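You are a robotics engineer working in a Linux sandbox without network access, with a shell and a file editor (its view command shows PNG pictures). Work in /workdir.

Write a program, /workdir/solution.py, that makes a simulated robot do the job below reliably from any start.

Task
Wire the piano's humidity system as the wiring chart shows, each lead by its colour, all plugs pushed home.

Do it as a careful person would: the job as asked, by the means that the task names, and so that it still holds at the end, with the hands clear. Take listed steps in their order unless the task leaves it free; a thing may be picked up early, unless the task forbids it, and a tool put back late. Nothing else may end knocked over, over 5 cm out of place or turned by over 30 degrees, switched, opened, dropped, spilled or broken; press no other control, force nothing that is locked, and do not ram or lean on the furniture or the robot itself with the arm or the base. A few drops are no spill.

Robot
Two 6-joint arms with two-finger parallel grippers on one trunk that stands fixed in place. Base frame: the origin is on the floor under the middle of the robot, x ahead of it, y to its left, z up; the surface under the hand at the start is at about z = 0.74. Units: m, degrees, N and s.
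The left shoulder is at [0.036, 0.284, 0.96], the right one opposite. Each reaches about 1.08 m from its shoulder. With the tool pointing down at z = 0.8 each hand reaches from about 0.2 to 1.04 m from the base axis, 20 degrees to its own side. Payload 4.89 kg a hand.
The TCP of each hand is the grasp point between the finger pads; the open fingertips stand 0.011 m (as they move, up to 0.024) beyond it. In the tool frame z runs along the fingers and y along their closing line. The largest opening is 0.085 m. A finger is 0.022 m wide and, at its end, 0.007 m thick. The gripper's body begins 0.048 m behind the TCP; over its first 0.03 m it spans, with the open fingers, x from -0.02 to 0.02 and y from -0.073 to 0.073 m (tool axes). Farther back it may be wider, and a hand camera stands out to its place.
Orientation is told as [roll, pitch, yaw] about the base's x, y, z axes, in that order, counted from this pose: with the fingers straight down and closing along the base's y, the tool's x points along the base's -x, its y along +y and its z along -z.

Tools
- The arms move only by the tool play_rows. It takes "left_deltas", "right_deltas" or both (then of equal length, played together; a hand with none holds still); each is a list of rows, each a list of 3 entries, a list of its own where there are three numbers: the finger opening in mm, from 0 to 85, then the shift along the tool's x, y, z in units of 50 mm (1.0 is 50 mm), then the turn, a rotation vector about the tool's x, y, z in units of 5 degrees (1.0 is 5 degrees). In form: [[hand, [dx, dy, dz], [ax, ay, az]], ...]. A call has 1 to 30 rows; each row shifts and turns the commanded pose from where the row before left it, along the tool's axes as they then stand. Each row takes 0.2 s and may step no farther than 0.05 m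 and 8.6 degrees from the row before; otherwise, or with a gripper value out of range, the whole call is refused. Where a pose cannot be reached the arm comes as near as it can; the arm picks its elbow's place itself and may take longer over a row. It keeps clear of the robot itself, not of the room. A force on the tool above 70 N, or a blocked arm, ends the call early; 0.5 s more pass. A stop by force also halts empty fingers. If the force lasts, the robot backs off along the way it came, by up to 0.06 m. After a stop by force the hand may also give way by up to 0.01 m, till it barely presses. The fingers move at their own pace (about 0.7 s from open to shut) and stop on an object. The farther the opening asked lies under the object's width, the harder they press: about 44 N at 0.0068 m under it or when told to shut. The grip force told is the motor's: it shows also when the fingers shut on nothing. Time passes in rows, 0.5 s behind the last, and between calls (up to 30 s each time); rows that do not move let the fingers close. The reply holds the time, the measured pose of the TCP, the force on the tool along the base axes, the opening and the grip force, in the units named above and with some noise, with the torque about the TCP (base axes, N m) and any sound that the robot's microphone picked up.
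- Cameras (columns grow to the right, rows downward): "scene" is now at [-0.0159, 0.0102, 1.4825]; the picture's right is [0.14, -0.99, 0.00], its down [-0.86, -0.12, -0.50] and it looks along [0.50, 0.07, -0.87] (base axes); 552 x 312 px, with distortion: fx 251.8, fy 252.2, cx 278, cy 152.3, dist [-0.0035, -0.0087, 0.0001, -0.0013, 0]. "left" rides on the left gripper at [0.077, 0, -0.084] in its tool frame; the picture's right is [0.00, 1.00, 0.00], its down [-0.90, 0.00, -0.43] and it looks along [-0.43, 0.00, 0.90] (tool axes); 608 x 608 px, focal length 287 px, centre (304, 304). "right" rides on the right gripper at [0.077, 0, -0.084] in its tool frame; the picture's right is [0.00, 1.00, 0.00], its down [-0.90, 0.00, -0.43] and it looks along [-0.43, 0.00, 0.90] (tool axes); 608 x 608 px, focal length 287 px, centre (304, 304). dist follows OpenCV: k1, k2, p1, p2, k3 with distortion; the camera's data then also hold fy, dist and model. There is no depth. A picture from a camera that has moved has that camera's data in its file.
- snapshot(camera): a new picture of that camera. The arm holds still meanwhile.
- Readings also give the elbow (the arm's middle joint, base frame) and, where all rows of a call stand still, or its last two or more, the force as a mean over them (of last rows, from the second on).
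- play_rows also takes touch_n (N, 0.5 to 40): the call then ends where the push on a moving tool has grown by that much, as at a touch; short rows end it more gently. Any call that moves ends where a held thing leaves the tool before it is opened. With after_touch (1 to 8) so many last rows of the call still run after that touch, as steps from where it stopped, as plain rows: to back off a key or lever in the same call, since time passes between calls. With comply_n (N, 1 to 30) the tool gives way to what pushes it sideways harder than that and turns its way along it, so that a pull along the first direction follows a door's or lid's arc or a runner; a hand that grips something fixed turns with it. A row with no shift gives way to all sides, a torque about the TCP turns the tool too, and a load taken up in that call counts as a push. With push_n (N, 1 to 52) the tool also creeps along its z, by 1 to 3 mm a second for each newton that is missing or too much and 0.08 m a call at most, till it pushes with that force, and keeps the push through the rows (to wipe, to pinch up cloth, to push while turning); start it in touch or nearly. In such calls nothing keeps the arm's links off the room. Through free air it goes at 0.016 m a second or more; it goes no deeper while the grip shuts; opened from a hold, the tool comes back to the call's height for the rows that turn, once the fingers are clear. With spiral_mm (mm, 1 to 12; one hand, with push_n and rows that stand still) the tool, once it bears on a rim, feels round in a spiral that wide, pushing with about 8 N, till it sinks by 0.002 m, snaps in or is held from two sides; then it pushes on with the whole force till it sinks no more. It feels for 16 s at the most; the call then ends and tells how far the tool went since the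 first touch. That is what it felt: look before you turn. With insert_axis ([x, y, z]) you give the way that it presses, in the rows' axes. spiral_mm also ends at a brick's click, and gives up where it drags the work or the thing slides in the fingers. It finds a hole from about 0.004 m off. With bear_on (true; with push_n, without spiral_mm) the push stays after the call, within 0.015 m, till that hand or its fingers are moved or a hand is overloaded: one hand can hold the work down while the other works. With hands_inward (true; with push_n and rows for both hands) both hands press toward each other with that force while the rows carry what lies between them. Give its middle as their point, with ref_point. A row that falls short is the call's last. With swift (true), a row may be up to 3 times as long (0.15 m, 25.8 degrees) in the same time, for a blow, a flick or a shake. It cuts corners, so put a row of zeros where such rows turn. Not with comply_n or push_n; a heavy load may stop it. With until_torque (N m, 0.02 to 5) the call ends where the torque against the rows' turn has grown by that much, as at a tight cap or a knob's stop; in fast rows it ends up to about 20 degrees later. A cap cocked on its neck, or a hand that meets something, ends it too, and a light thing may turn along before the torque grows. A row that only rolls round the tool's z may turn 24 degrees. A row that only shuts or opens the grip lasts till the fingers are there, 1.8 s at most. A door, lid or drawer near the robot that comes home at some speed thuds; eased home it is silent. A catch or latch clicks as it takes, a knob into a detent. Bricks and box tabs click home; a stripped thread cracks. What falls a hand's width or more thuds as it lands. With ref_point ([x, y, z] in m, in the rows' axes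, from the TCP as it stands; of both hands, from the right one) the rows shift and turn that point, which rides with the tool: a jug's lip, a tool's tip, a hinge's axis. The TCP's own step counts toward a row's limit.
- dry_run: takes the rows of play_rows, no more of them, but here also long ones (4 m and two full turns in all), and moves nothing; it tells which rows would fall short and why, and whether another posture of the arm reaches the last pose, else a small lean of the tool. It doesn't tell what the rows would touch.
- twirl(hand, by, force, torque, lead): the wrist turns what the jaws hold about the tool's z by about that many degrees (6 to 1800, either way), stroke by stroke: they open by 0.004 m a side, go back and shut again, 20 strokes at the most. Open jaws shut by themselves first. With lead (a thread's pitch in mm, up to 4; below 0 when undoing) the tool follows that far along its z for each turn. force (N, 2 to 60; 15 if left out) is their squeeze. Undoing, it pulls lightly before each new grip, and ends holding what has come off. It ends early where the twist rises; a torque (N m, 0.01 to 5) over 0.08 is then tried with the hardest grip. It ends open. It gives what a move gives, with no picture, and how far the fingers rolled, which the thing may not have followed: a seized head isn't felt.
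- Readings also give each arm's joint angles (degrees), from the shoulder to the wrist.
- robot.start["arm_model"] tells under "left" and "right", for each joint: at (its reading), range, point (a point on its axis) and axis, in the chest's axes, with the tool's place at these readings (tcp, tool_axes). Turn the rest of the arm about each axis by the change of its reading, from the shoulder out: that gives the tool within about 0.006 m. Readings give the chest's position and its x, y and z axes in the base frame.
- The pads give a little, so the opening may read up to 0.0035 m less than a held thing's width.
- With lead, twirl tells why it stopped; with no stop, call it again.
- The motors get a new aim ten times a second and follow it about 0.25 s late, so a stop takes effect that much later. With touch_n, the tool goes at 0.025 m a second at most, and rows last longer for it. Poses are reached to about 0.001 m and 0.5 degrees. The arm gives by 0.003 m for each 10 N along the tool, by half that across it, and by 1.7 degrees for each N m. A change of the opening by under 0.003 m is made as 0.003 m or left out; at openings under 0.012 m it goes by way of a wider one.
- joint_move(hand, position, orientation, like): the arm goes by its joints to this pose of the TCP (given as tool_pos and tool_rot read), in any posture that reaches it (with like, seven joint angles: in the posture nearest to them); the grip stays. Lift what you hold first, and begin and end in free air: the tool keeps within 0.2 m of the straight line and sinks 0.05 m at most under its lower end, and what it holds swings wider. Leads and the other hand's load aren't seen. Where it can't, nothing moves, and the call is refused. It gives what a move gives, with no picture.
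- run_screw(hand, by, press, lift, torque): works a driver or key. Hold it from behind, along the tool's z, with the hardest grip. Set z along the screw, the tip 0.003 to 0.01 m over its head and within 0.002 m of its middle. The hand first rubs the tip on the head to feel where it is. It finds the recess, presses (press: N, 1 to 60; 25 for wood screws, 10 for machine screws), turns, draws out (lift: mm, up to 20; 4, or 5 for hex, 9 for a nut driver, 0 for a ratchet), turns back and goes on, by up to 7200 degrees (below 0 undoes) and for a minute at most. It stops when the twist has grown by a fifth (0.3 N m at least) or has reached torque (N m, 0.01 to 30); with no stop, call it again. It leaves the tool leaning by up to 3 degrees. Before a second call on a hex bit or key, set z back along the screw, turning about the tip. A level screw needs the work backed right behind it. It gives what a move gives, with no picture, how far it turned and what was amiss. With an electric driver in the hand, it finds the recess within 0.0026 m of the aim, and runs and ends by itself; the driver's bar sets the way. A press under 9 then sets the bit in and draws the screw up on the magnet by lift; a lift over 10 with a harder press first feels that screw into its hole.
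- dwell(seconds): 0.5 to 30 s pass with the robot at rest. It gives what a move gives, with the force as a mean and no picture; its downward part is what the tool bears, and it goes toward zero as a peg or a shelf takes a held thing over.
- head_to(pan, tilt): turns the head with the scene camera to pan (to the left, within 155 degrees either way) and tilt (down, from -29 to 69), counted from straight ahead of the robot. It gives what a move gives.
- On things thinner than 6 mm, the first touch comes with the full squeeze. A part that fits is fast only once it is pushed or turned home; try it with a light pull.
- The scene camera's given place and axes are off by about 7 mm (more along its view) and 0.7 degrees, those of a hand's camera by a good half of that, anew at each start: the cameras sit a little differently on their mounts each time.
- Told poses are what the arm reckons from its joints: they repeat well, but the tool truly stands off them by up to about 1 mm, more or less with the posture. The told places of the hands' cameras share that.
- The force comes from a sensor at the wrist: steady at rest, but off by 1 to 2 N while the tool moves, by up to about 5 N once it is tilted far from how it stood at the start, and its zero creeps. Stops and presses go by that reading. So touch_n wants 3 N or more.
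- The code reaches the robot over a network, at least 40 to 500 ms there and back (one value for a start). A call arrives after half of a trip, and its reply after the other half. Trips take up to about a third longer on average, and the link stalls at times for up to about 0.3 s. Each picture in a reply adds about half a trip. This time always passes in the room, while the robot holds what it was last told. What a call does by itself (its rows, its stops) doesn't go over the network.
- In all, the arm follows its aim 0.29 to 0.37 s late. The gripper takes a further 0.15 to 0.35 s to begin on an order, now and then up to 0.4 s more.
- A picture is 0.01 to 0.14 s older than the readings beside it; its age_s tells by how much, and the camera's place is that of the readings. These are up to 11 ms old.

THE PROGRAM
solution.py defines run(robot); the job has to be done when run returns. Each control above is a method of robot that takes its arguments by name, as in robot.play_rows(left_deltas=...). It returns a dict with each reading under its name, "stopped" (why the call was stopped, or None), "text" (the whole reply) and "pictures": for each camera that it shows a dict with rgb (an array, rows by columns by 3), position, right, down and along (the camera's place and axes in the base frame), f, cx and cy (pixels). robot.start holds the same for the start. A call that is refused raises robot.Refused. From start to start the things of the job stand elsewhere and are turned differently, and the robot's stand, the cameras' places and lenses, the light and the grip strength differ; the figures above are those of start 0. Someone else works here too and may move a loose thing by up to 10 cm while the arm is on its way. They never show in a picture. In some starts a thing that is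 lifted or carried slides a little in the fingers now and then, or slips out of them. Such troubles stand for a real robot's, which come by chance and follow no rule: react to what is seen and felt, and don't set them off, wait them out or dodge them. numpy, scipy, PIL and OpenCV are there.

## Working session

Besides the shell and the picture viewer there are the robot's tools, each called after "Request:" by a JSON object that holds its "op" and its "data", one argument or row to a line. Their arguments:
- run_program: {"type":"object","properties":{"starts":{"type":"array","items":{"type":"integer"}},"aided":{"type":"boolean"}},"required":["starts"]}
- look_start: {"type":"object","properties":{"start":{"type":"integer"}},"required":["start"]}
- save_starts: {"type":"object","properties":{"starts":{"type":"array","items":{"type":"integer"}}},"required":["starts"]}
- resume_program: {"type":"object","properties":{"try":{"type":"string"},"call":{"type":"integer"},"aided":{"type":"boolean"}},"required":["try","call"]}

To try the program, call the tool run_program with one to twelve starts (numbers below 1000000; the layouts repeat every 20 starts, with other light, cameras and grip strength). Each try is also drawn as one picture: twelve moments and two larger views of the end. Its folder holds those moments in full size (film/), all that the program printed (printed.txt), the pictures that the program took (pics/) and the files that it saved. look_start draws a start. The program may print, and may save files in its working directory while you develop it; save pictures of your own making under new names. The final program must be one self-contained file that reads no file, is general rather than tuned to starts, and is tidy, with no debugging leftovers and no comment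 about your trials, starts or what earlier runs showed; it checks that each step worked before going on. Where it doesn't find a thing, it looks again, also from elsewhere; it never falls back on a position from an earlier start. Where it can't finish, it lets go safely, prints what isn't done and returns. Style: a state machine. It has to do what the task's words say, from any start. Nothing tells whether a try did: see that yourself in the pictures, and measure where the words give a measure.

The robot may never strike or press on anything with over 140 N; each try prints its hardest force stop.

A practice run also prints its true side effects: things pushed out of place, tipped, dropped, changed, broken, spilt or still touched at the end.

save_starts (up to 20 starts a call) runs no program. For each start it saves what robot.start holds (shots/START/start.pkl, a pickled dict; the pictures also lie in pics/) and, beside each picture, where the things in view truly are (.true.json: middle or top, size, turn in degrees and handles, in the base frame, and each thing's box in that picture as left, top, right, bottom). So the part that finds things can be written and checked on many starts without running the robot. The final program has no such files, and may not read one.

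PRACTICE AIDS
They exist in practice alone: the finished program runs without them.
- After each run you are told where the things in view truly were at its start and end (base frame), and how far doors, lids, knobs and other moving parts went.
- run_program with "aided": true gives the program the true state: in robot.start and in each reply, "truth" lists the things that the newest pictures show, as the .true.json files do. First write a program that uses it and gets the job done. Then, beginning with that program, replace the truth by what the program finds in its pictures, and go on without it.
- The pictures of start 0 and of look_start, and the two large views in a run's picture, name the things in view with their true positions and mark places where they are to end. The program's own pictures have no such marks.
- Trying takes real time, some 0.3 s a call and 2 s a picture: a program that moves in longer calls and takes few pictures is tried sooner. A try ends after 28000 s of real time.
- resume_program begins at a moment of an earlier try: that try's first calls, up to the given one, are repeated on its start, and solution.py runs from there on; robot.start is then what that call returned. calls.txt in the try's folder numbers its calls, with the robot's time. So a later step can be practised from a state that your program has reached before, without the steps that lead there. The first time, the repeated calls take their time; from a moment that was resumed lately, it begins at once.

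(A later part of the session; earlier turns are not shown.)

Request:
{"op": "run_program", "data": {
  "starts": [4,5,6,7,9,11,14,17],
  "aided": true
}}

```text
start 4: the program ran to its end; ended at 43 s after 23 calls; force stops 0; side effects: none; picture: runs/008_start4/film.png
truly, at the start (base frame, m): black lead middle [0.379, -0.008, 0.743]; black plug middle [0.382, 0.206, 0.747], turned -1.0 degrees; black plug middle [0.374, -0.222, 0.747], turned 179.0 degrees; red lead middle [0.492, -0.05, 0.745]; red plug middle [0.493, 0.158, 0.747], turned 17.0 degrees; red plug middle [0.47, -0.26, 0.747], turned -176.0 degrees; white lead middle [0.368, -0.097, 0.743]; white plug middle [0.372, 0.118, 0.747], turned -2.0 degrees; white plug middle [0.364, -0.313, 0.747], turned 179.0 degrees; yellow lead middle [0.509, 0.063, 0.743]; yellow plug middle [0.5, 0.279, 0.747], turned 2.0 degrees; yellow plug middle [0.526, -0.152, 0.747], turned -173.0 degrees; blue lead middle [0.481, -0.033, 0.743]; blue plug middle [0.434, 0.175, 0.747], turned 3.0 degrees; blue plug middle [0.533, -0.24, 0.747], turned -167.0 degrees; felt buffer middle [0.662, 0.35, 0.749], turned -90.0 degrees
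truly, at the end (base frame, m): black lead middle [0.379, -0.008, 0.743]; black plug middle [0.382, 0.206, 0.747], turned -1.0 degrees; black plug middle [0.374, -0.222, 0.747], turned 179.0 degrees; red lead middle [0.492, -0.05, 0.745]; red plug middle [0.493, 0.158, 0.747], turned 17.0 degrees; red plug middle [0.47, -0.26, 0.747], turned -176.0 degrees; white lead middle [0.368, -0.097, 0.743]; white plug middle [0.372, 0.118, 0.747], turned -2.0 degrees; white plug middle [0.364, -0.313, 0.747], turned 179.0 degrees; yellow lead middle [0.509, 0.063, 0.743]; yellow plug middle [0.5, 0.279, 0.747], turned 2.0 degrees; yellow plug middle [0.526, -0.152, 0.747], turned -173.0 degrees; blue lead middle [0.481, -0.033, 0.743]; blue plug middle [0.434, 0.175, 0.747], turned 3.0 degrees; blue plug middle [0.533, -0.24, 0.747], turned -167.0 degrees; pedal box cover middle [0.482, 0.395, 0.768], turned 0.0 degrees
left [ 0.5834 -0.0452  0.7405] -0.124849066980378
right [ 0.5852 -0.0439  0.7403] -0.06157874366668111

start 5: the program ran to its end; ended at 33 s after 23 calls; force stops 0; side effects: none; picture: runs/008_start5/film.png
truly, at the start (base frame, m): black lead middle [0.393, 0.242, 0.743]; black plug middle [0.459, 0.445, 0.747], turned -17.0 degrees; black plug middle [0.325, 0.039, 0.747], turned 162.0 degrees; red lead middle [0.426, 0.12, 0.743]; red plug middle [0.405, 0.332, 0.747], turned 12.0 degrees; red plug middle [0.426, -0.093, 0.747], turned -180.0 degrees; white lead middle [0.29, 0.075, 0.743]; white plug middle [0.297, 0.291, 0.747], turned -2.0 degrees; white plug middle [0.283, -0.14, 0.747], turned 178.0 degrees; yellow lead middle [0.491, 0.075, 0.743]; yellow plug middle [0.502, 0.29, 0.747], turned -3.0 degrees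; yellow plug middle [0.479, -0.141, 0.747], turned 177.0 degrees; blue lead middle [0.373, 0.081, 0.744]; blue plug middle [0.392, 0.294, 0.747], turned -5.0 degrees; blue plug middle [0.351, -0.131, 0.747], turned 174.0 degrees; wiring chart middle [0.814, 0.047, 0.873], turned -88.0 degrees
truly, at the end (base frame, m): black lead middle [0.393, 0.242, 0.743]; black plug middle [0.459, 0.445, 0.747], turned -17.0 degrees; black plug middle [0.325, 0.039, 0.747], turned 162.0 degrees; red lead middle [0.426, 0.12, 0.743]; red plug middle [0.405, 0.332, 0.747], turned 12.0 degrees; red plug middle [0.426, -0.093, 0.747], turned -180.0 degrees; white lead middle [0.29, 0.075, 0.743]; white plug middle [0.297, 0.291, 0.747], turned -2.0 degrees; white plug middle [0.283, -0.14, 0.747], turned 178.0 degrees; yellow lead middle [0.491, 0.075, 0.743]; yellow plug middle [0.502, 0.29, 0.747], turned -3.0 degrees; yellow plug middle [0.479, -0.141, 0.747], turned 177.0 degrees; blue lead middle [0.373, 0.081, 0.744]; blue plug middle [0.392, 0.294, 0.747], turned -5.0 degrees; blue plug middle [0.351, -0.131, 0.747], turned 174.0 degrees; pedal box cover middle [0.432, 0.545, 0.768], turned 0.0 degrees
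left [0.5351 0.1045 0.7399] 0.07516841217586495
right [0.5344 0.1037 0.7401] 0.02853731825439758

start 6: the program ran to its end; ended at 41 s after 23 calls; force stops 0; side effects: none; picture: runs/008_start6/film.png
truly, at the start (base frame, m): black lead middle [0.469, 0.047, 0.743]; black plug middle [0.45, 0.26, 0.747], turned 6.0 degrees; black plug middle [0.484, -0.166, 0.747], turned -175.0 degrees; red lead middle [0.498, -0.085, 0.743]; red plug middle [0.497, 0.129, 0.747], turned 1.0 degrees; red plug middle [0.493, -0.299, 0.747], turned 178.0 degrees; white lead middle [0.29, -0.048, 0.743]; white plug middle [0.283, 0.167, 0.747], turned 2.0 degrees; white plug middle [0.296, -0.264, 0.747], turned -178.0 degrees; yellow lead middle [0.473, -0.076, 0.745]; yellow plug middle [0.515, 0.135, 0.747], turned -16.0 degrees; yellow plug middle [0.463, -0.291, 0.747], turned -180.0 degrees; blue lead middle [0.364, 0.033, 0.743]; blue plug middle [0.356, 0.247, 0.747], turned 2.0 degrees; blue plug middle [0.372, -0.181, 0.747], turned -178.0 degrees; felt buffer middle [0.612, 0.35, 0.749], turned -90.0 degrees
truly, at the end (base frame, m): black lead middle [0.469, 0.047, 0.743]; black plug middle [0.45, 0.26, 0.747], turned 6.0 degrees; black plug middle [0.484, -0.166, 0.747], turned -175.0 degrees; red lead middle [0.498, -0.085, 0.743]; red plug middle [0.497, 0.129, 0.747], turned 1.0 degrees; red plug middle [0.493, -0.299, 0.747], turned 178.0 degrees; white lead middle [0.29, -0.048, 0.743]; white plug middle [0.283, 0.167, 0.747], turned 2.0 degrees; white plug middle [0.296, -0.264, 0.747], turned -178.0 degrees; yellow lead middle [0.473, -0.076, 0.745]; yellow plug middle [0.515, 0.135, 0.747], turned -16.0 degrees; yellow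 plug middle [0.463, -0.291, 0.747], turned -180.0 degrees; blue lead middle [0.364, 0.033, 0.743]; blue plug middle [0.356, 0.247, 0.747], turned 2.0 degrees; blue plug middle [0.372, -0.181, 0.747], turned -178.0 degrees; pedal box cover middle [0.432, 0.395, 0.768], turned 0.0 degrees
left [ 0.5333 -0.0457  0.7403] -0.017577184742444425
right [ 0.5315 -0.0455  0.7398] -0.1362055858023063

start 7: the program ran to its end; ended at 41 s after 23 calls; force stops 0; side effects: none; picture: runs/008_start7/film.png
truly, at the start (base frame, m): black lead middle [0.427, -0.013, 0.743]; black plug middle [0.416, 0.2, 0.747], turned 3.0 degrees; black plug middle [0.437, -0.227, 0.747], turned -177.0 degrees; red lead middle [0.607, 0.046, 0.744]; red plug middle [0.593, 0.258, 0.747], turned -2.0 degrees; red plug middle [0.597, -0.163, 0.747], turned 161.0 degrees; white lead middle [0.414, -0.095, 0.743]; white plug middle [0.406, 0.12, 0.747], turned 2.0 degrees; white plug middle [0.422, -0.31, 0.747], turned -178.0 degrees; yellow lead middle [0.595, -0.074, 0.743]; yellow plug middle [0.605, 0.141, 0.747], turned 7.0 degrees; yellow plug middle [0.577, -0.288, 0.747], turned 178.0 degrees; blue lead middle [0.498, -0.089, 0.743]; blue plug middle [0.474, 0.124, 0.747], turned 6.0 degrees; blue plug middle [0.521, -0.301, 0.747], turned -174.0 degrees; key cleaner bottle middle [0.5, -0.57, 0.788], turned -90.0 degrees
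truly, at the end (base frame, m): black lead middle [0.427, -0.013, 0.743]; black plug middle [0.416, 0.2, 0.747], turned 3.0 degrees; black plug middle [0.437, -0.227, 0.747], turned -177.0 degrees; red lead middle [0.607, 0.046, 0.744]; red plug middle [0.593, 0.258, 0.747], turned -2.0 degrees; red plug middle [0.597, -0.163, 0.747], turned 161.0 degrees; white lead middle [0.414, -0.095, 0.743]; white plug middle [0.406, 0.12, 0.747], turned 2.0 degrees; white plug middle [0.422, -0.31, 0.747], turned -178.0 degrees; yellow lead middle [0.595, -0.074, 0.743]; yellow plug middle [0.605, 0.141, 0.747], turned 7.0 degrees; yellow plug middle [0.577, -0.288, 0.747], turned 178.0 degrees; blue lead middle [0.498, -0.089, 0.743]; blue plug middle [0.474, 0.124, 0.747], turned 6.0 degrees; blue plug middle [0.521, -0.301, 0.747], turned -174.0 degrees; pedal box cover middle [0.532, 0.395, 0.768], turned 0.0 degrees
left [ 0.6331 -0.0447  0.7407] 0.05903759013399408
right [ 0.6336 -0.0434  0.7399] -0.01841021958372545

start 9: the program ran to its end; ended at 37 s after 23 calls; force stops 0; side effects: none; picture: runs/008_start9/film.png
truly, at the start (base frame, m): black lead middle [0.447, 0.054, 0.743]; black plug middle [0.446, 0.267, 0.747], turned 0.0 degrees; black plug middle [0.445, -0.16, 0.747], turned 180.0 degrees; red lead middle [0.518, 0.068, 0.743]; red plug middle [0.514, 0.281, 0.747], turned 1.0 degrees; red plug middle [0.523, -0.146, 0.747], turned -179.0 degrees; white lead middle [0.39, 0.103, 0.743]; white plug middle [0.392, 0.319, 0.747], turned -1.0 degrees; white plug middle [0.387, -0.112, 0.747], turned 179.0 degrees; yellow lead middle [0.553, 0.066, 0.743]; yellow plug middle [0.546, 0.282, 0.747], turned 2.0 degrees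; yellow plug middle [0.559, -0.15, 0.747], turned -178.0 degrees; blue lead middle [0.589, 0.096, 0.743]; blue plug middle [0.588, 0.31, 0.747], turned 0.0 degrees; blue plug middle [0.59, -0.117, 0.747], turned -180.0 degrees; key cleaner bottle middle [0.5, -0.47, 0.788], turned -90.0 degrees
truly, at the end (base frame, m): black lead middle [0.447, 0.054, 0.743]; black plug middle [0.446, 0.267, 0.747], turned 0.0 degrees; black plug middle [0.445, -0.16, 0.747], turned 180.0 degrees; red lead middle [0.518, 0.068, 0.743]; red plug middle [0.514, 0.281, 0.747], turned 1.0 degrees; red plug middle [0.523, -0.146, 0.747], turned -179.0 degrees; white lead middle [0.39, 0.103, 0.743]; white plug middle [0.392, 0.319, 0.747], turned -1.0 degrees; white plug middle [0.387, -0.112, 0.747], turned 179.0 degrees; yellow lead middle [0.553, 0.066, 0.743]; yellow plug middle [0.546, 0.282, 0.747], turned 2.0 degrees; yellow plug middle [0.559, -0.15, 0.747], turned -178.0 degrees; blue lead middle [0.589, 0.096, 0.743]; blue plug middle [0.588, 0.31, 0.747], turned 0.0 degrees; blue plug middle [0.59, -0.117, 0.747], turned -180.0 degrees; pedal box cover middle [0.532, 0.495, 0.768], turned 0.0 degrees
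left [0.6353 0.0547 0.7403] -0.04507248913233763
right [0.6336 0.0537 0.7404] -0.01606698761535353

start 11: the program ran to its end; ended at 32 s after 23 calls; force stops 0; side effects: none; picture: runs/008_start11/film.png
truly, at the start (base frame, m): black lead middle [0.323, -0.153, 0.744]; black plug middle [0.319, 0.06, 0.747], turned -2.0 degrees; black plug middle [0.32, -0.367, 0.747], turned -180.0 degrees; red lead middle [0.472, -0.173, 0.743]; red plug middle [0.458, 0.036, 0.747], turned -11.0 degrees; red plug middle [0.506, -0.382, 0.747], turned -179.0 degrees; white lead middle [0.344, 0.014, 0.743]; white plug middle [0.394, 0.223, 0.747], turned -11.0 degrees; white plug middle [0.284, -0.192, 0.747], turned 169.0 degrees; yellow lead middle [0.469, -0.059, 0.744]; yellow plug middle [0.49, 0.155, 0.747], turned -5.0 degrees; yellow plug middle [0.44, -0.274, 0.747], turned 174.0 degrees; blue lead middle [0.417, -0.096, 0.743]; blue plug middle [0.437, 0.116, 0.747], turned -7.0 degrees; blue plug middle [0.395, -0.309, 0.747], turned 174.0 degrees; wiring chart middle [0.799, 0.016, 0.873], turned -90.0 degrees
truly, at the end (base frame, m): black lead middle [0.323, -0.153, 0.744]; black plug middle [0.319, 0.06, 0.747], turned -2.0 degrees; black plug middle [0.32, -0.367, 0.747], turned -180.0 degrees; red lead middle [0.472, -0.173, 0.743]; red plug middle [0.458, 0.036, 0.747], turned -11.0 degrees; red plug middle [0.506, -0.382, 0.747], turned -179.0 degrees; white lead middle [0.344, 0.014, 0.743]; white plug middle [0.394, 0.223, 0.747], turned -11.0 degrees; white plug middle [0.284, -0.192, 0.747], turned 169.0 degrees; yellow lead middle [0.469, -0.059, 0.744]; yellow plug middle [0.49, 0.155, 0.747], turned -5.0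 degrees; yellow plug middle [0.44, -0.274, 0.747], turned 174.0 degrees; blue lead middle [0.417, -0.096, 0.743]; blue plug middle [0.437, 0.116, 0.747], turned -7.0 degrees; blue plug middle [0.395, -0.309, 0.747], turned 174.0 degrees; pedal box cover middle [0.432, 0.345, 0.768], turned 0.0 degrees
left [ 0.5324 -0.0946  0.7398] -0.08331265454442364
right [ 0.5342 -0.0932  0.7397] 0.03812605111232755

start 14: the program ran to its end; ended at 33 s after 23 calls; force stops 0; side effects: none; picture: runs/008_start14/film.png
truly, at the start (base frame, m): black lead middle [0.462, 0.159, 0.744]; black plug middle [0.517, 0.364, 0.747], turned -18.0 degrees; black plug middle [0.441, -0.052, 0.747], turned -177.0 degrees; red lead middle [0.482, 0.134, 0.743]; red plug middle [0.447, 0.343, 0.747], turned 0.0 degrees; red plug middle [0.524, -0.074, 0.747], turned -175.0 degrees; white lead middle [0.398, 0.053, 0.743]; white plug middle [0.403, 0.268, 0.747], turned -2.0 degrees; white plug middle [0.392, -0.162, 0.747], turned 178.0 degrees; yellow lead middle [0.568, 0.036, 0.743]; yellow plug middle [0.546, 0.251, 0.747], turned 6.0 degrees; yellow plug middle [0.59, -0.179, 0.747], turned -174.0 degrees; blue lead middle [0.483, -0.036, 0.744]; blue plug middle [0.61, 0.116, 0.747], turned -63.0 degrees; blue plug middle [0.44, -0.239, 0.747], turned 174.0 degrees; felt buffer middle [0.712, 0.45, 0.749], turned -90.0 degrees
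truly, at the end (base frame, m): black lead middle [0.462, 0.159, 0.744]; black plug middle [0.517, 0.364, 0.747], turned -18.0 degrees; black plug middle [0.441, -0.052, 0.747], turned -177.0 degrees; red lead middle [0.482, 0.134, 0.743]; red plug middle [0.447, 0.343, 0.747], turned 0.0 degrees; red plug middle [0.524, -0.074, 0.747], turned -175.0 degrees; white lead middle [0.398, 0.053, 0.743]; white plug middle [0.403, 0.268, 0.747], turned -2.0 degrees; white plug middle [0.392, -0.162, 0.747], turned 178.0 degrees; yellow lead middle [0.568, 0.036, 0.743]; yellow plug middle [0.546, 0.251, 0.747], turned 6.0 degrees; yellow plug middle [0.59, -0.179, 0.747], turned -174.0 degrees; blue lead middle [0.483, -0.036, 0.744]; blue plug middle [0.61, 0.116, 0.747], turned -63.0 degrees; blue plug middle [0.44, -0.239, 0.747], turned 174.0 degrees; pedal box cover middle [0.532, 0.495, 0.768], turned 0.0 degrees
left [0.6359 0.0549 0.7412] -0.03140489531491336
right [0.635  0.0538 0.7399] -0.08588319663572659

start 17: the program ran to its end; ended at 33 s after 23 calls; force stops 0; side effects: none; picture: runs/008_start17/film.png
truly, at the start (base frame, m): black lead middle [0.384, -0.09, 0.743]; black plug middle [0.372, 0.123, 0.747], turned 3.0 degrees; black plug middle [0.394, -0.304, 0.747], turned -177.0 degrees; red lead middle [0.504, -0.118, 0.744]; red plug middle [0.475, 0.092, 0.747], turned -1.0 degrees; red plug middle [0.547, -0.326, 0.747], turned -175.0 degrees; white lead middle [0.332, -0.046, 0.743]; white plug middle [0.334, 0.17, 0.747], turned 0.0 degrees; white plug middle [0.33, -0.261, 0.747], turned 180.0 degrees; yellow lead middle [0.516, 0.014, 0.744]; yellow plug middle [0.518, 0.228, 0.747], turned -4.0 degrees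; yellow plug middle [0.466, -0.186, 0.751], turned 143.0 degrees; blue lead middle [0.506, -0.073, 0.744]; blue plug middle [0.568, 0.131, 0.747], turned -13.0 degrees; blue plug middle [0.455, -0.279, 0.747], turned 174.0 degrees; felt buffer middle [0.662, 0.35, 0.749], turned -90.0 degrees
truly, at the end (base frame, m): black lead middle [0.384, -0.09, 0.743]; black plug middle [0.372, 0.123, 0.747], turned 3.0 degrees; black plug middle [0.394, -0.304, 0.747], turned -177.0 degrees; red lead middle [0.504, -0.118, 0.744]; red plug middle [0.475, 0.092, 0.747], turned -1.0 degrees; red plug middle [0.547, -0.326, 0.747], turned -175.0 degrees; white lead middle [0.332, -0.046, 0.743]; white plug middle [0.334, 0.17, 0.747], turned 0.0 degrees; white plug middle [0.33, -0.261, 0.747], turned 180.0 degrees; yellow lead middle [0.516, 0.014, 0.744]; yellow plug middle [0.518, 0.228, 0.747], turned -4.0 degrees; yellow plug middle [0.466, -0.186, 0.751], turned 143.0 degrees; blue lead middle [0.506, -0.073, 0.744]; blue plug middle [0.568, 0.131, 0.747], turned -13.0 degrees; blue plug middle [0.455, -0.279, 0.747], turned 174.0 degrees; pedal box cover middle [0.482, 0.395, 0.768], turned 0.0 degrees
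left [ 0.5842 -0.0443  0.741 ] 0.009540359941900767
right [ 0.5856 -0.0434  0.742 ] -0.006891032476986911
```

```bash
cd /workdir && ls dev dev/parts runs && cat dev/build.sh && cat dev/parts/00_head.py dev/parts/10_geom.py dev/parts/15_robot.py
```

```text
dev:
base.py
build.sh
lib.py
mm.py
mont.py
parts
t1.py
t2.py
t3.py
t4.py
t5.py
tri.py
x_cal.py
x_common.py
x_ins.py
x_sv.py

dev/parts:
00_head.py
10_geom.py
15_robot.py
20_board.py
25_calib.py
30_leads.py

runs:
002_start1
003_start0
004_start0
005_start0
006_start0
006_start1
006_start2
006_start3
006_start7
006_start8
007_start1
008_start11
008_start14
008_start17
008_start4
008_start5
008_start6
008_start7
008_start9
#!/bin/bash
cd /workdir; cat dev/parts/*.py > dev/lib.py
if [ -n "$1" ]; then cat dev/lib.py "$1" > solution.py; else cp dev/lib.py solution.py; fi
"""Wire the piano's humidity system: five coloured leads, ten plugs, each pushed home."""
import math
from dataclasses import dataclass, field

import cv2
import numpy as np
from scipy.optimize import least_squares
from scipy.spatial.transform import Rotation

# ---------------------------------------------------------------- the job's things (metres)
TABLE_Z = 0.74

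# The wiring chart: colour of the lead -> (humidistat socket, device).
CHART = {
    "white": ("1", "LIGHTS"),
    "black": ("2", "POWER"),
    "blue": ("3", "HUMIDIFIER"),
    "red": ("4", "HEATER"),
    "yellow": ("5", "SENSOR"),
}

# The board's frame has its origin on the table under socket 3; x points into the boxes.
SOCKET_Z = 0.042
SOCKET_Y = {"POWER": 0.275, "HEATER": 0.203, "LIGHTS": 0.134, "1": 0.064, "2": 0.032, "3": 0.0,
            "4": -0.032, "5": -0.064, "SENSOR": -0.132, "HUMIDIFIER": -0.2418}
BOXES = (  # right side, left side, top, rough colour of the front
    (0.245, 0.305, 0.075, (30, 30, 30)),
    (0.176, 0.231, 0.073, (125, 125, 130)),
    (0.107, 0.161, 0.099, (75, 50, 40)),
    (-0.085, 0.085, 0.099, (150, 143, 125)),
    (-0.157, -0.107, 0.089, (85, 85, 88)),
    (-0.305, -0.175, 0.116, (45, 72, 100)),
)
PLINTH_TOP, PLINTH_LIP, PLINTH_HALF = 0.012, 0.008, 0.317

# A plug's frame has its origin in the middle of the body; x points along the pin.
PLUG_RADIUS, PLUG_HALF_LENGTH, SLEEVE_END = 0.007, 0.014, -0.025
PLUG_WIDTH = {"white": 0.016, "black": 0.014, "blue": 0.014, "red": 0.014, "yellow": 0.014}
PIN_LENGTH = {"white": 0.012, "black": 0.0095, "blue": 0.0095, "red": 0.0095, "yellow": 0.014}
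CORD_LENGTH = 0.385


# ---------------------------------------------------------------- geometry
UP = np.array([0.0, 0.0, 1.0])
FINGERS_DOWN = np.diag([-1.0, 1.0, -1.0])


def turn(roll=0.0, pitch=0.0, yaw=0.0):
    return Rotation.from_euler("xyz", [roll, pitch, yaw], degrees=True).as_matrix()


def unit(v):
    return v / np.linalg.norm(v, axis=-1, keepdims=True)


def wrap(degrees):
    return (degrees + 180.0) % 360.0 - 180.0


class Pose:
    """A frame: its origin p and its axes, the columns of R."""

    def __init__(self, p, R):
        self.p, self.R = np.array(p, float), np.array(R, float)

    def __matmul__(self, other):
        return Pose(self.out(other.p), self.R @ other.R)

    def out(self, points):
        return np.asarray(points, float) @ self.R.T + self.p

    def into(self, points):
        return (np.asarray(points, float) - self.p) @ self.R

    def inverse(self):
        return Pose(-self.p @ self.R, self.R.T)

    def shifted(self, by):
        return Pose(self.p + by, self.R)

    def nudged(self, six):
        """Shifted along and turned about its own axes (m, rad)."""
        return self @ Pose(six[:3], Rotation.from_rotvec(six[3:6]).as_matrix())

    def angle_to(self, other):
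        return math.degrees(Rotation.from_matrix(self.R.T @ other.R).magnitude())

    @property
    def yaw(self):
        return math.degrees(math.atan2(self.R[1, 0], self.R[0, 0]))


def tool_pose(p, tilt=0.0, yaw=0.0):
    """The fingers point down and, by tilt, ahead; the hand's camera looks along yaw."""
    return Pose(p, turn(0.0, -tilt, yaw) @ FINGERS_DOWN)


def fingertip_z(opening):
    """How far the fingertips stand beyond the TCP; they swing on a link of 57.5 mm."""
    return 0.011 - 0.044 + math.sqrt(0.0575 ** 2 - (opening / 2 - 0.0055) ** 2)


class Picture:
    """A picture and the camera's frame (x right, y down, z along the view)."""

    def __init__(self, data):
        self.rgb = np.asarray(data["rgb"], np.float32)
        axes = np.stack([data["right"], data["down"], data["along"]], axis=1)
        self.camera = Pose(data["position"], Rotation.from_matrix(axes).as_matrix())
        self.focal = np.array([data["f"], data.get("fy", data["f"])])
        self.centre = np.array([data["cx"], data["cy"]]) - 0.5
        self.radial = data.get("dist", (0.0, 0.0))[:2]
        self.tool = None
        self.hidden = np.zeros(self.rgb.shape[:2], np.uint8)

    def project(self, points, camera=None):
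        q = (camera or self.camera).into(points)
        xy = q[..., :2] / np.maximum(q[..., 2:], 1e-4)
        r2 = np.minimum((xy ** 2).sum(-1, keepdims=True), 3.0)
        return xy * (1 + self.radial[0] * r2 + self.radial[1] * r2 ** 2) * self.focal + self.centre

    def ray(self, pixel):
        xy = (np.asarray(pixel, float) - self.centre) / self.focal
        return np.concatenate([xy, np.ones_like(xy[..., :1])], -1) @ self.camera.R.T

    def sample(self, points):
        """Colours at a grid of points in space, and which of them the picture shows."""
        uv = self.project(points)
        return read_pixels(self.rgb, uv), read_pixels(self.hidden, uv, outside=1) == 0


def read_pixels(image, uv, outside=None):
    uv = np.clip(uv, -9999, 9999).astype(np.float32)
    if outside is None:
        return cv2.remap(image, uv, None, cv2.INTER_LINEAR, borderMode=cv2.BORDER_REPLICATE)
    return cv2.remap(image, uv, None, cv2.INTER_NEAREST, borderValue=outside)


def face_grid(ys, zs, x=0.0):
    y, z = np.meshgrid(ys, zs)
    return np.stack([np.full_like(y, x), y, z], -1)


def peak_offset(before, at, after):
    """Where a parabola through three samples has its top, relative to the middle one."""
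    bend = before - 2 * at + after
    return np.clip(0.5 * (before - after) / np.where(bend < -1e-9, bend, -1e9), -0.5, 0.5)


# ---------------------------------------------------------------- the robot
SIDES = ("left", "right")
OUTWARD = {"left": 1.0, "right": -1.0}
CAMERA_MOUNT = Pose([0.0768, 0.0, -0.0846], turn(pitch=-25.5) @ turn(yaw=90))


def gripper_parts(opening):
    """The gripper as convex parts, each a set of corners in the tool frame."""
    gap, tip = opening / 2, fingertip_z(opening)
    pad = [(gap, tip), (gap + 0.0075, tip), (gap + 0.0075, tip - 0.038), (gap, tip - 0.038)]
    back = [(gap + 0.007, tip - 0.004), (gap + 0.012, tip - 0.009), (gap + 0.016, tip - 0.04),
            (gap + 0.007, tip - 0.04)]
    links = [(gap + 0.002, tip - 0.04), (gap + 0.014, tip - 0.037), (gap + 0.031, tip - 0.047),
             (0.065 + 0.1 * opening, -0.06), (0.067 + 0.07 * opening, -0.1), (0.006, -0.1), (0.006, -0.07)]
    parts = [[(x, side * y, z) for y, z in outline for x in (-half, half)]
             for outline, half in ((pad, 0.011), (back, 0.008), (links, 0.0195)) for side in (1, -1)]
    parts.append([(0.038 * math.cos(a), 0.038 * math.sin(a), z)
                  for a in np.arange(12) * math.pi / 6 for z in (-0.062, -0.1)])
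    return [np.array(part) for part in parts]


def rows_between(a, b, opening, step, swing):
    spin = Rotation.from_matrix(a.R.T @ b.R).as_rotvec()
    count = max(1, math.ceil(np.linalg.norm(b.p - a.p) / step), math.ceil(a.angle_to(b) / swing))
    rows = []
    for i in range(count):
        axes = a.R @ Rotation.from_rotvec(spin * i / count).as_matrix()
        rows.append([opening * 1000, ((b.p - a.p) @ axes / count / 0.05).tolist(),
                     (np.degrees(spin) / count / 5).tolist()])
    return rows


class Hand:
    """One arm: what it last read, where it is told to be, and how its camera sits."""

    def __init__(self, rig, side):
        self.rig, self.side = rig, side
        self.mount = CAMERA_MOUNT
        self.bias = np.zeros(3)
        self.opening = 0.085
        self.aim = self.pose

    def read(self, name):
        return self.rig.reading[f"{self.side}_{name}"]

    @property
    def pose(self):
        return Pose(self.read("tool_pos") + self.bias, turn(*self.read("tool_rot")) @ FINGERS_DOWN)

    @property
    def force(self):
        return np.array(self.read("contact_force"))

    @property
    def width(self):
        return self.read("width")

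    def still_row(self):
        return [self.opening * 1000, [0, 0, 0], [0, 0, 0]]

    def rows_along(self, path, step=0.04, swing=7.0):
        poses = [self.aim, *path]
        return [row for a, b in zip(poses, poses[1:]) for row in rows_between(a, b, self.opening, step, swing)]

    def move(self, *path, **options):
        return self.rig.move({self: path}, **options)

    def grip(self, opening):
        self.opening = opening
        self.rig.play(**{self.side + "_deltas": [self.still_row()]})

    def look(self):
        """Takes a picture; further moves count from where that picture puts the tool."""
        picture = Picture(self.rig.robot.snapshot(camera=self.side)["pictures"][self.side])
        picture.tool = self.aim = picture.camera @ CAMERA_MOUNT.inverse()
        self.bias = picture.tool.p - self.read("tool_pos")
        picture.camera = picture.tool @ self.mount
        for part in gripper_parts(self.width):
            corners = picture.project(part, self.mount)
            cv2.fillConvexPoly(picture.hidden, cv2.convexHull(np.clip(corners, -3000, 3000).astype(np.int32)), 1)
        picture.hidden = cv2.dilate(picture.hidden, np.ones((5, 5), np.uint8))
        return picture


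class Rig:
    """Both arms and the newest reading."""

    def __init__(self, robot):
        self.robot, self.reading = robot, robot.start
        self.hands = {side: Hand(self, side) for side in SIDES}

    def play(self, **arguments):
        self.reading = self.robot.play_rows(**arguments)
        return self.reading

    def move(self, paths, step=0.04, swing=7.0, rest=1, **options):
        """Moves hands along their paths together. True if nothing stopped them."""
        rows = {hand: hand.rows_along(path, step, swing) for hand, path in paths.items()}
        length = max(map(len, rows.values())) + rest
        for hand, path in paths.items():
            rows[hand] += [hand.still_row()] * (length - len(rows[hand]))
            hand.aim = path[-1]
        for first in range(0, length, 30):
            batch = {hand.side + "_deltas": own[first:first + 30] for hand, own in rows.items()}
            if self.play(**batch, **options)["stopped"]:
                for hand in paths:
                    hand.aim = hand.pose
                return False
        return True
```

```bash
cd /workdir && cat dev/parts/20_board.py dev/parts/25_calib.py dev/parts/30_leads.py
```

```text
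# ---------------------------------------------------------------- finding the board
def board_front(ys, zs):
    """A rough painting of the board's front; NaN where the background shows."""
    grid = face_grid(ys, zs)
    y, z = grid[..., 1], grid[..., 2]
    paint = np.full(grid.shape, np.nan, np.float32)
    paint[z < -0.006] = (105, 110, 115)
    paint[(z >= -0.006) & (z < PLINTH_TOP) & (abs(y) < PLINTH_HALF)] = (135, 105, 70)
    for right, left, top, colour in BOXES:
        across = (y > right) & (y < left)
        paint[across & (z >= PLINTH_TOP) & (z < top)] = colour
    return paint


def colour_features(rgb):
    log = np.log(np.maximum(rgb, 0) + 12.0)
    return np.stack([log.mean(-1), 2.5 * (log[..., 0] - log[..., 2])], -1)


def find_board(picture, xs, yaws, y_range, step=0.004):
    """Slide the painted front over the picture. Returns the best board frame and its match."""
    zs = np.arange(-0.03, 0.116, step)
    half = int(0.33 / step)
    paint = board_front(np.arange(-half, half + 1) * step, zs)
    known = (~np.isnan(paint[..., 0])).astype(np.float32)
    model = colour_features(np.nan_to_num(paint)) * known[..., None]
    model = ((model - model.sum((0, 1)) / known.sum()) * known[..., None]).astype(np.float32)
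    ys = np.arange(y_range[0] - half * step, y_range[1] + (half + 1) * step, step)
    best, match = None, -1.0
    for yaw in yaws:
        for x in xs:
            frame = Pose([x, 0.0, TABLE_Z], turn(yaw=yaw))
            rgb, seen = picture.sample(frame.out(face_grid(ys, zs)))
            if seen.mean() < 0.1:
                continue
            seen_features = colour_features(rgb).astype(np.float32)
            seen_features[~seen] = seen_features[seen].mean(0)
            product = cv2.matchTemplate(seen_features, model, cv2.TM_CCORR)[0]
            spread = cv2.matchTemplate((seen_features ** 2).sum(-1), known, cv2.TM_CCORR)[0]
            for channel in cv2.split(seen_features):
                spread -= cv2.matchTemplate(channel, known, cv2.TM_CCORR)[0] ** 2 / known.sum()
            score = product / np.sqrt(np.maximum(spread, 1.0) * (model ** 2).sum())
            k = int(score.argmax())
            if score[k] > match:
                best, match = frame.shifted(frame.R[:, 1] * ys[k + half]), float(score[k])
    return best, match


def hole_outline(name, y, z):
    """Signed distance from the rim of a socket's hole."""
    if name in ("1", "LIGHTS"):
        return np.maximum(abs(y) - 0.0065, abs(z) - 0.0045)
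    return np.hypot(y, z) - (0.0022 if name in ("5", "SENSOR") else 0.0032)


def rim_response(picture, board, name, reach, step=0.00025):
    """How well the socket's rim fits at each shift from its expected place on the front."""
    near = np.arange(-32, 33) * step
    distance = hole_outline(name, *np.meshgrid(near, near[8:-8])) / 0.0005
    kernel = distance * np.exp(-distance ** 2 / 2)
    kernel = np.where(kernel > 0, kernel / kernel[kernel > 0].sum(), kernel / -kernel[kernel < 0].sum())
    count = round(reach / step)
    wide = np.arange(-32 - count, 33 + count) * step
    rgb, seen = picture.sample(board.out(face_grid(wide + SOCKET_Y[name], wide[8:-8] + SOCKET_Z)))
    kernel = kernel.astype(np.float32)
    response = cv2.matchTemplate(np.log(rgb.mean(-1) + 15), kernel, cv2.TM_CCORR)
    covered = cv2.matchTemplate((~seen).astype(np.float32), abs(kernel), cv2.TM_CCORR) > 0.02
    return np.where(covered, 0.0, response), (np.arange(2 * count + 1) - count) * step


def find_socket(picture, board, name, reach=0.003):
    """The socket's middle in the board's frame as this picture shows it, or None."""
    response, shifts = rim_response(picture, board, name, reach)
    i, j = np.unravel_index(response.argmax(), response.shape)
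    if response[i, j] < 0.06 or min(i, j) < 1 or max(i, j) > len(shifts) - 2:
        return None
    if (response[i - 1:i + 2, j - 1:j + 2] == 0).any():
        return None
    step = shifts[1] - shifts[0]
    return np.array([0.0, SOCKET_Y[name] + shifts[j] + step * peak_offset(*response[i, j - 1:j + 2]),
                     SOCKET_Z + shifts[i] + step * peak_offset(*response[i - 1:i + 2, j])])


def socket_pixels(picture, board, reach):
    """Where the sockets are in a picture; the humidistat's row is found first, as a whole."""
    responses = [rim_response(picture, board, name, reach) for name in "12345"]
    total, shifts = sum(np.sqrt(np.maximum(r, 0)) for r, _ in responses), responses[0][1]
    i, j = np.unravel_index(total.argmax(), total.shape)
    board = board.nudged([0, shifts[j], shifts[i], 0, 0, 0])
    found = {name: find_socket(picture, board, name) for name in SOCKET_Y}
    return {name: picture.project(board.out(at)) for name, at in found.items() if at is not None}


# ---------------------------------------------------------------- where a hand's camera sits
def edge_offsets(image, pixels, normals, reach):
    """For each pixel, how far along its normal the image rises most steeply, and how steeply."""
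    offsets = np.arange(-reach, reach + 0.01, 0.5)
    tangents = normals[:, ::-1] * (1, -1)
    lines = pixels[:, None] + normals[:, None] * offsets[None, :, None]
    profile = sum(read_pixels(image, lines + side * tangents[:, None]) for side in (-1, 0, 1)) / 3
    slope = cv2.GaussianBlur(np.gradient(profile, axis=1) * 2, (5, 1), 1.0)
    k, rows = slope[:, 1:-1].argmax(1) + 1, np.arange(len(pixels))
    fine = peak_offset(slope[rows, k - 1], slope[rows, k], slope[rows, k + 1])
    return offsets[k] + 0.5 * fine, slope[rows, k]


def pad_outline(side, opening):
    """Points on the far and the lower edge of a finger pad, and the way that those edges run."""
    y, tip = side * (opening / 2 + 0.0002), fingertip_z(opening)
    far = [(-0.011, y, tip - back) for back in np.linspace(0.006, 0.033, 18)]
    low = [(x, y, tip) for x in np.linspace(-0.006, 0.007, 12)]
    return np.array(far + low), np.array([(0, 0, side)] * len(far) + [(side, 0, 0)] * len(low), float)


def image_normals(picture, points, tangents, camera=None):
    pixels = picture.project(points, camera)
    along = unit(picture.project(points + 1e-4 * tangents, camera) - pixels)
    return pixels, along[:, ::-1] * (1, -1)


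def pad_edges(pictures, mount, opening):
    """Edge points of both pads; in the mean of several views only the gripper stays sharp."""
    grey = np.log(np.mean([p.rgb for p in pictures], axis=(0, 3)) + 25).astype(np.float32)
    soft = cv2.GaussianBlur(grey, (0, 0), 1.0)
    shifts = np.stack(np.meshgrid(np.arange(-36, 37), np.arange(-36, 37)), -1).reshape(-1, 1, 2)
    found = []
    for side in (1, -1):
        points, tangents = pad_outline(side, opening)
        pixels, normals = image_normals(pictures[0], points, tangents, mount)
        rise = read_pixels(soft, pixels + shifts + 1.5 * normals) - read_pixels(soft, pixels + shifts - 1.5 * normals)
        pixels = pixels + shifts[np.tanh(rise / 0.5).sum(1).argmax()]
        offsets, _ = edge_offsets(grey, pixels, normals, 3.0)
        found.append((points, pixels + offsets[:, None] * normals, normals))
    return [np.concatenate(part) for part in zip(*found)]


def fit_mount(pictures, opening, board=None, sightings=()):
    """The camera's place on the hand from the pads, and with sockets in sight the board's too.

    Returns the mount, the board and the median misfit in pixels."""
    points, pixels, normals = pad_edges(pictures, CAMERA_MOUNT, opening)

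    def unpack(x):
        return CAMERA_MOUNT.nudged(x[:6]), board and board.nudged([*x[6:9], 0, 0, x[9]])

    def misfits(x):
        mount, frame = unpack(x)
        pads = ((pictures[0].project(points, mount) - pixels) * normals).sum(1)
        holes = [picture.project(frame.out([0, SOCKET_Y[name], SOCKET_Z]), picture.tool @ mount) - pixel
                 for picture, found in zip(pictures, sightings) for name, pixel in found.items()]
        return pads, np.ravel(holes)

    def residuals(x):
        pads, holes = misfits(x)
        return np.concatenate([pads / 0.25, holes / 0.3, x[:3] / 0.005, x[3:6] / 0.01, x[6:] / 0.1])

    x = least_squares(residuals, np.zeros(10), loss="soft_l1", x_scale=0.001).x
    return (*unpack(x), max(np.median(abs(m)) for m in misfits(x) if len(m)))


def calibrate(pictures, opening, board):
    """Mount and board from a hand's views of the board's front, or None if they don't agree."""
    mount, _, _ = fit_mount(pictures, opening)
    for reach in (0.016, 0.004):
        for picture in pictures:
            picture.camera = picture.tool @ mount
        sightings = [socket_pixels(picture, board, reach) for picture in pictures]
        if sum(map(len, sightings)) < 12:
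            return None
        mount, board, misfit = fit_mount(pictures, opening, board, sightings)
    return (mount, board) if misfit < 0.4 else None


# ---------------------------------------------------------------- seeing the leads
COLOURS = tuple(CHART)
CELL = 0.001
AREA_X, AREA_Y = (-0.34, 0.0), (-0.42, 0.46)


def ramp(value, low, high):
    return np.clip((value - low) / (high - low), 0.0, 1.0)


def likeness(rgb, table, brightness):
    """How much each pixel looks like each lead, 0 to 1, beside a table of that colour and brightness."""
    red, green, blue = np.moveaxis(np.log((rgb + 8) / (table + 8)), -1, 0)
    light = np.log((rgb.mean(-1) + 8) / (brightness + 8))
    grey = 1 - ramp(np.maximum(abs(red - blue - 0.1), abs(red - green)), 0.3, 0.45)
    return {
        "red": ramp(red - green, 0.45, 0.7),
        "yellow": ramp(green - blue, 0.5, 0.75) * (1 - ramp(red - green, 0.45, 0.7)),
        "blue": ramp(blue - red, 0.45, 0.75),
        "white": ramp(light, 0.15, 0.28) * grey,
        "black": ramp(-light, 0.28, 0.5) * grey,
    }


class TopView:
    """A picture redrawn on the level of the lying plugs, a millimetre a cell, in the board's frame."""

    def __init__(self, picture, board, xs=AREA_X, ys=AREA_Y):
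        self.picture, self.board = picture, board
        self.origin = np.array([xs[0], ys[0]])
        x, y = np.meshgrid(np.arange(*xs, CELL), np.arange(*ys, CELL), indexing="ij")
        self.rgb, seen = picture.sample(board.out(np.stack([x, y, np.full_like(x, PLUG_RADIUS)], -1)))
        self.seen = seen & ((x < -PLINTH_LIP - 0.001) | (abs(y) > PLINTH_HALF + 0.01))
        middle = self.seen & (x > -0.25) & (y > -0.3) & (y < 0.34)
        self.table = np.median(self.rgb[middle], axis=0) if middle.any() else np.full(3, 110.0)
        grey = np.where(self.seen, self.rgb.mean(-1), self.table.mean()).astype(np.uint8)
        self.brightness = cv2.medianBlur(grey, 51).astype(np.float32)
        self.like = {colour: (layer * self.seen).astype(np.float32)
                     for colour, layer in likeness(self.rgb, self.table, self.brightness).items()}

    def at(self, layer, points):
        """A layer's values at points given in the board's frame."""
        cells = (np.asarray(points)[..., :2] - self.origin) / CELL
        flat = read_pixels(layer.astype(np.float32), cells.reshape(1, -1, 2)[..., ::-1], outside=0)
        return flat.reshape(cells.shape[:-1])


def plug_stencils(colour):
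    """Zones round a plug, as x and |y| ranges in mm, with their weights in its score."""
    front = 30 if colour == "white" else 20
    return (((-12, 12), (0, 5.5), 1.0), ((-22, -16), (0, 2.5), 0.3), ((-14, 14), (11.5, 14.5), -0.6),
            ((-28, -20), (7.5, 12), -0.3), ((front, front + 12), (0, 6), -0.6))


def find_plugs(view, colour):
    """Lying plugs of one colour: (score, pose in the board's frame), best first."""
    layer = view.like[colour]
    thick = cv2.blur(layer, (9, 9))
    found = []
    for _ in range(6):
        i, j = np.unravel_index(thick.argmax(), thick.shape)
        if thick[i, j] < 0.75:
            break
        thick[max(i - 20, 0):i + 21, max(j - 20, 0):j + 21] = 0
        patch = cv2.getRectSubPix(layer, (151, 151), (float(j), float(i)))
        x, y = np.mgrid[-45:46, -45:46].astype(np.float32)
        best = (0.0, None)
        for yaw in range(0, 360, 6):
            cos, sin = math.cos(math.radians(yaw)), math.sin(math.radians(yaw))
            along, across = x * cos + y * sin, abs(y * cos - x * sin)
            kernel = np.zeros_like(x)
            for (x0, x1), (y0, y1), weight in plug_stencils(colour):
                zone = (along >= x0) & (along <= x1) & (across >= y0) & (across <= y1)
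                kernel += zone * (weight / zone.sum())
            score = cv2.matchTemplate(patch, kernel, cv2.TM_CCORR) / 1.3
            a, b = np.unravel_index(score.argmax(), score.shape)
            if score[a, b] > best[0]:
                place = view.origin + CELL * np.array([i + a - 30, j + b - 30])
                best = (float(score[a, b]), Pose([*place, PLUG_RADIUS], turn(yaw=yaw)))
        if best[0] > 0.55 and all(np.linalg.norm(best[1].p - pose.p) > 0.013 for _, pose in found):
            found.append(best)
    return sorted(found, key=lambda item: -item[0])
```

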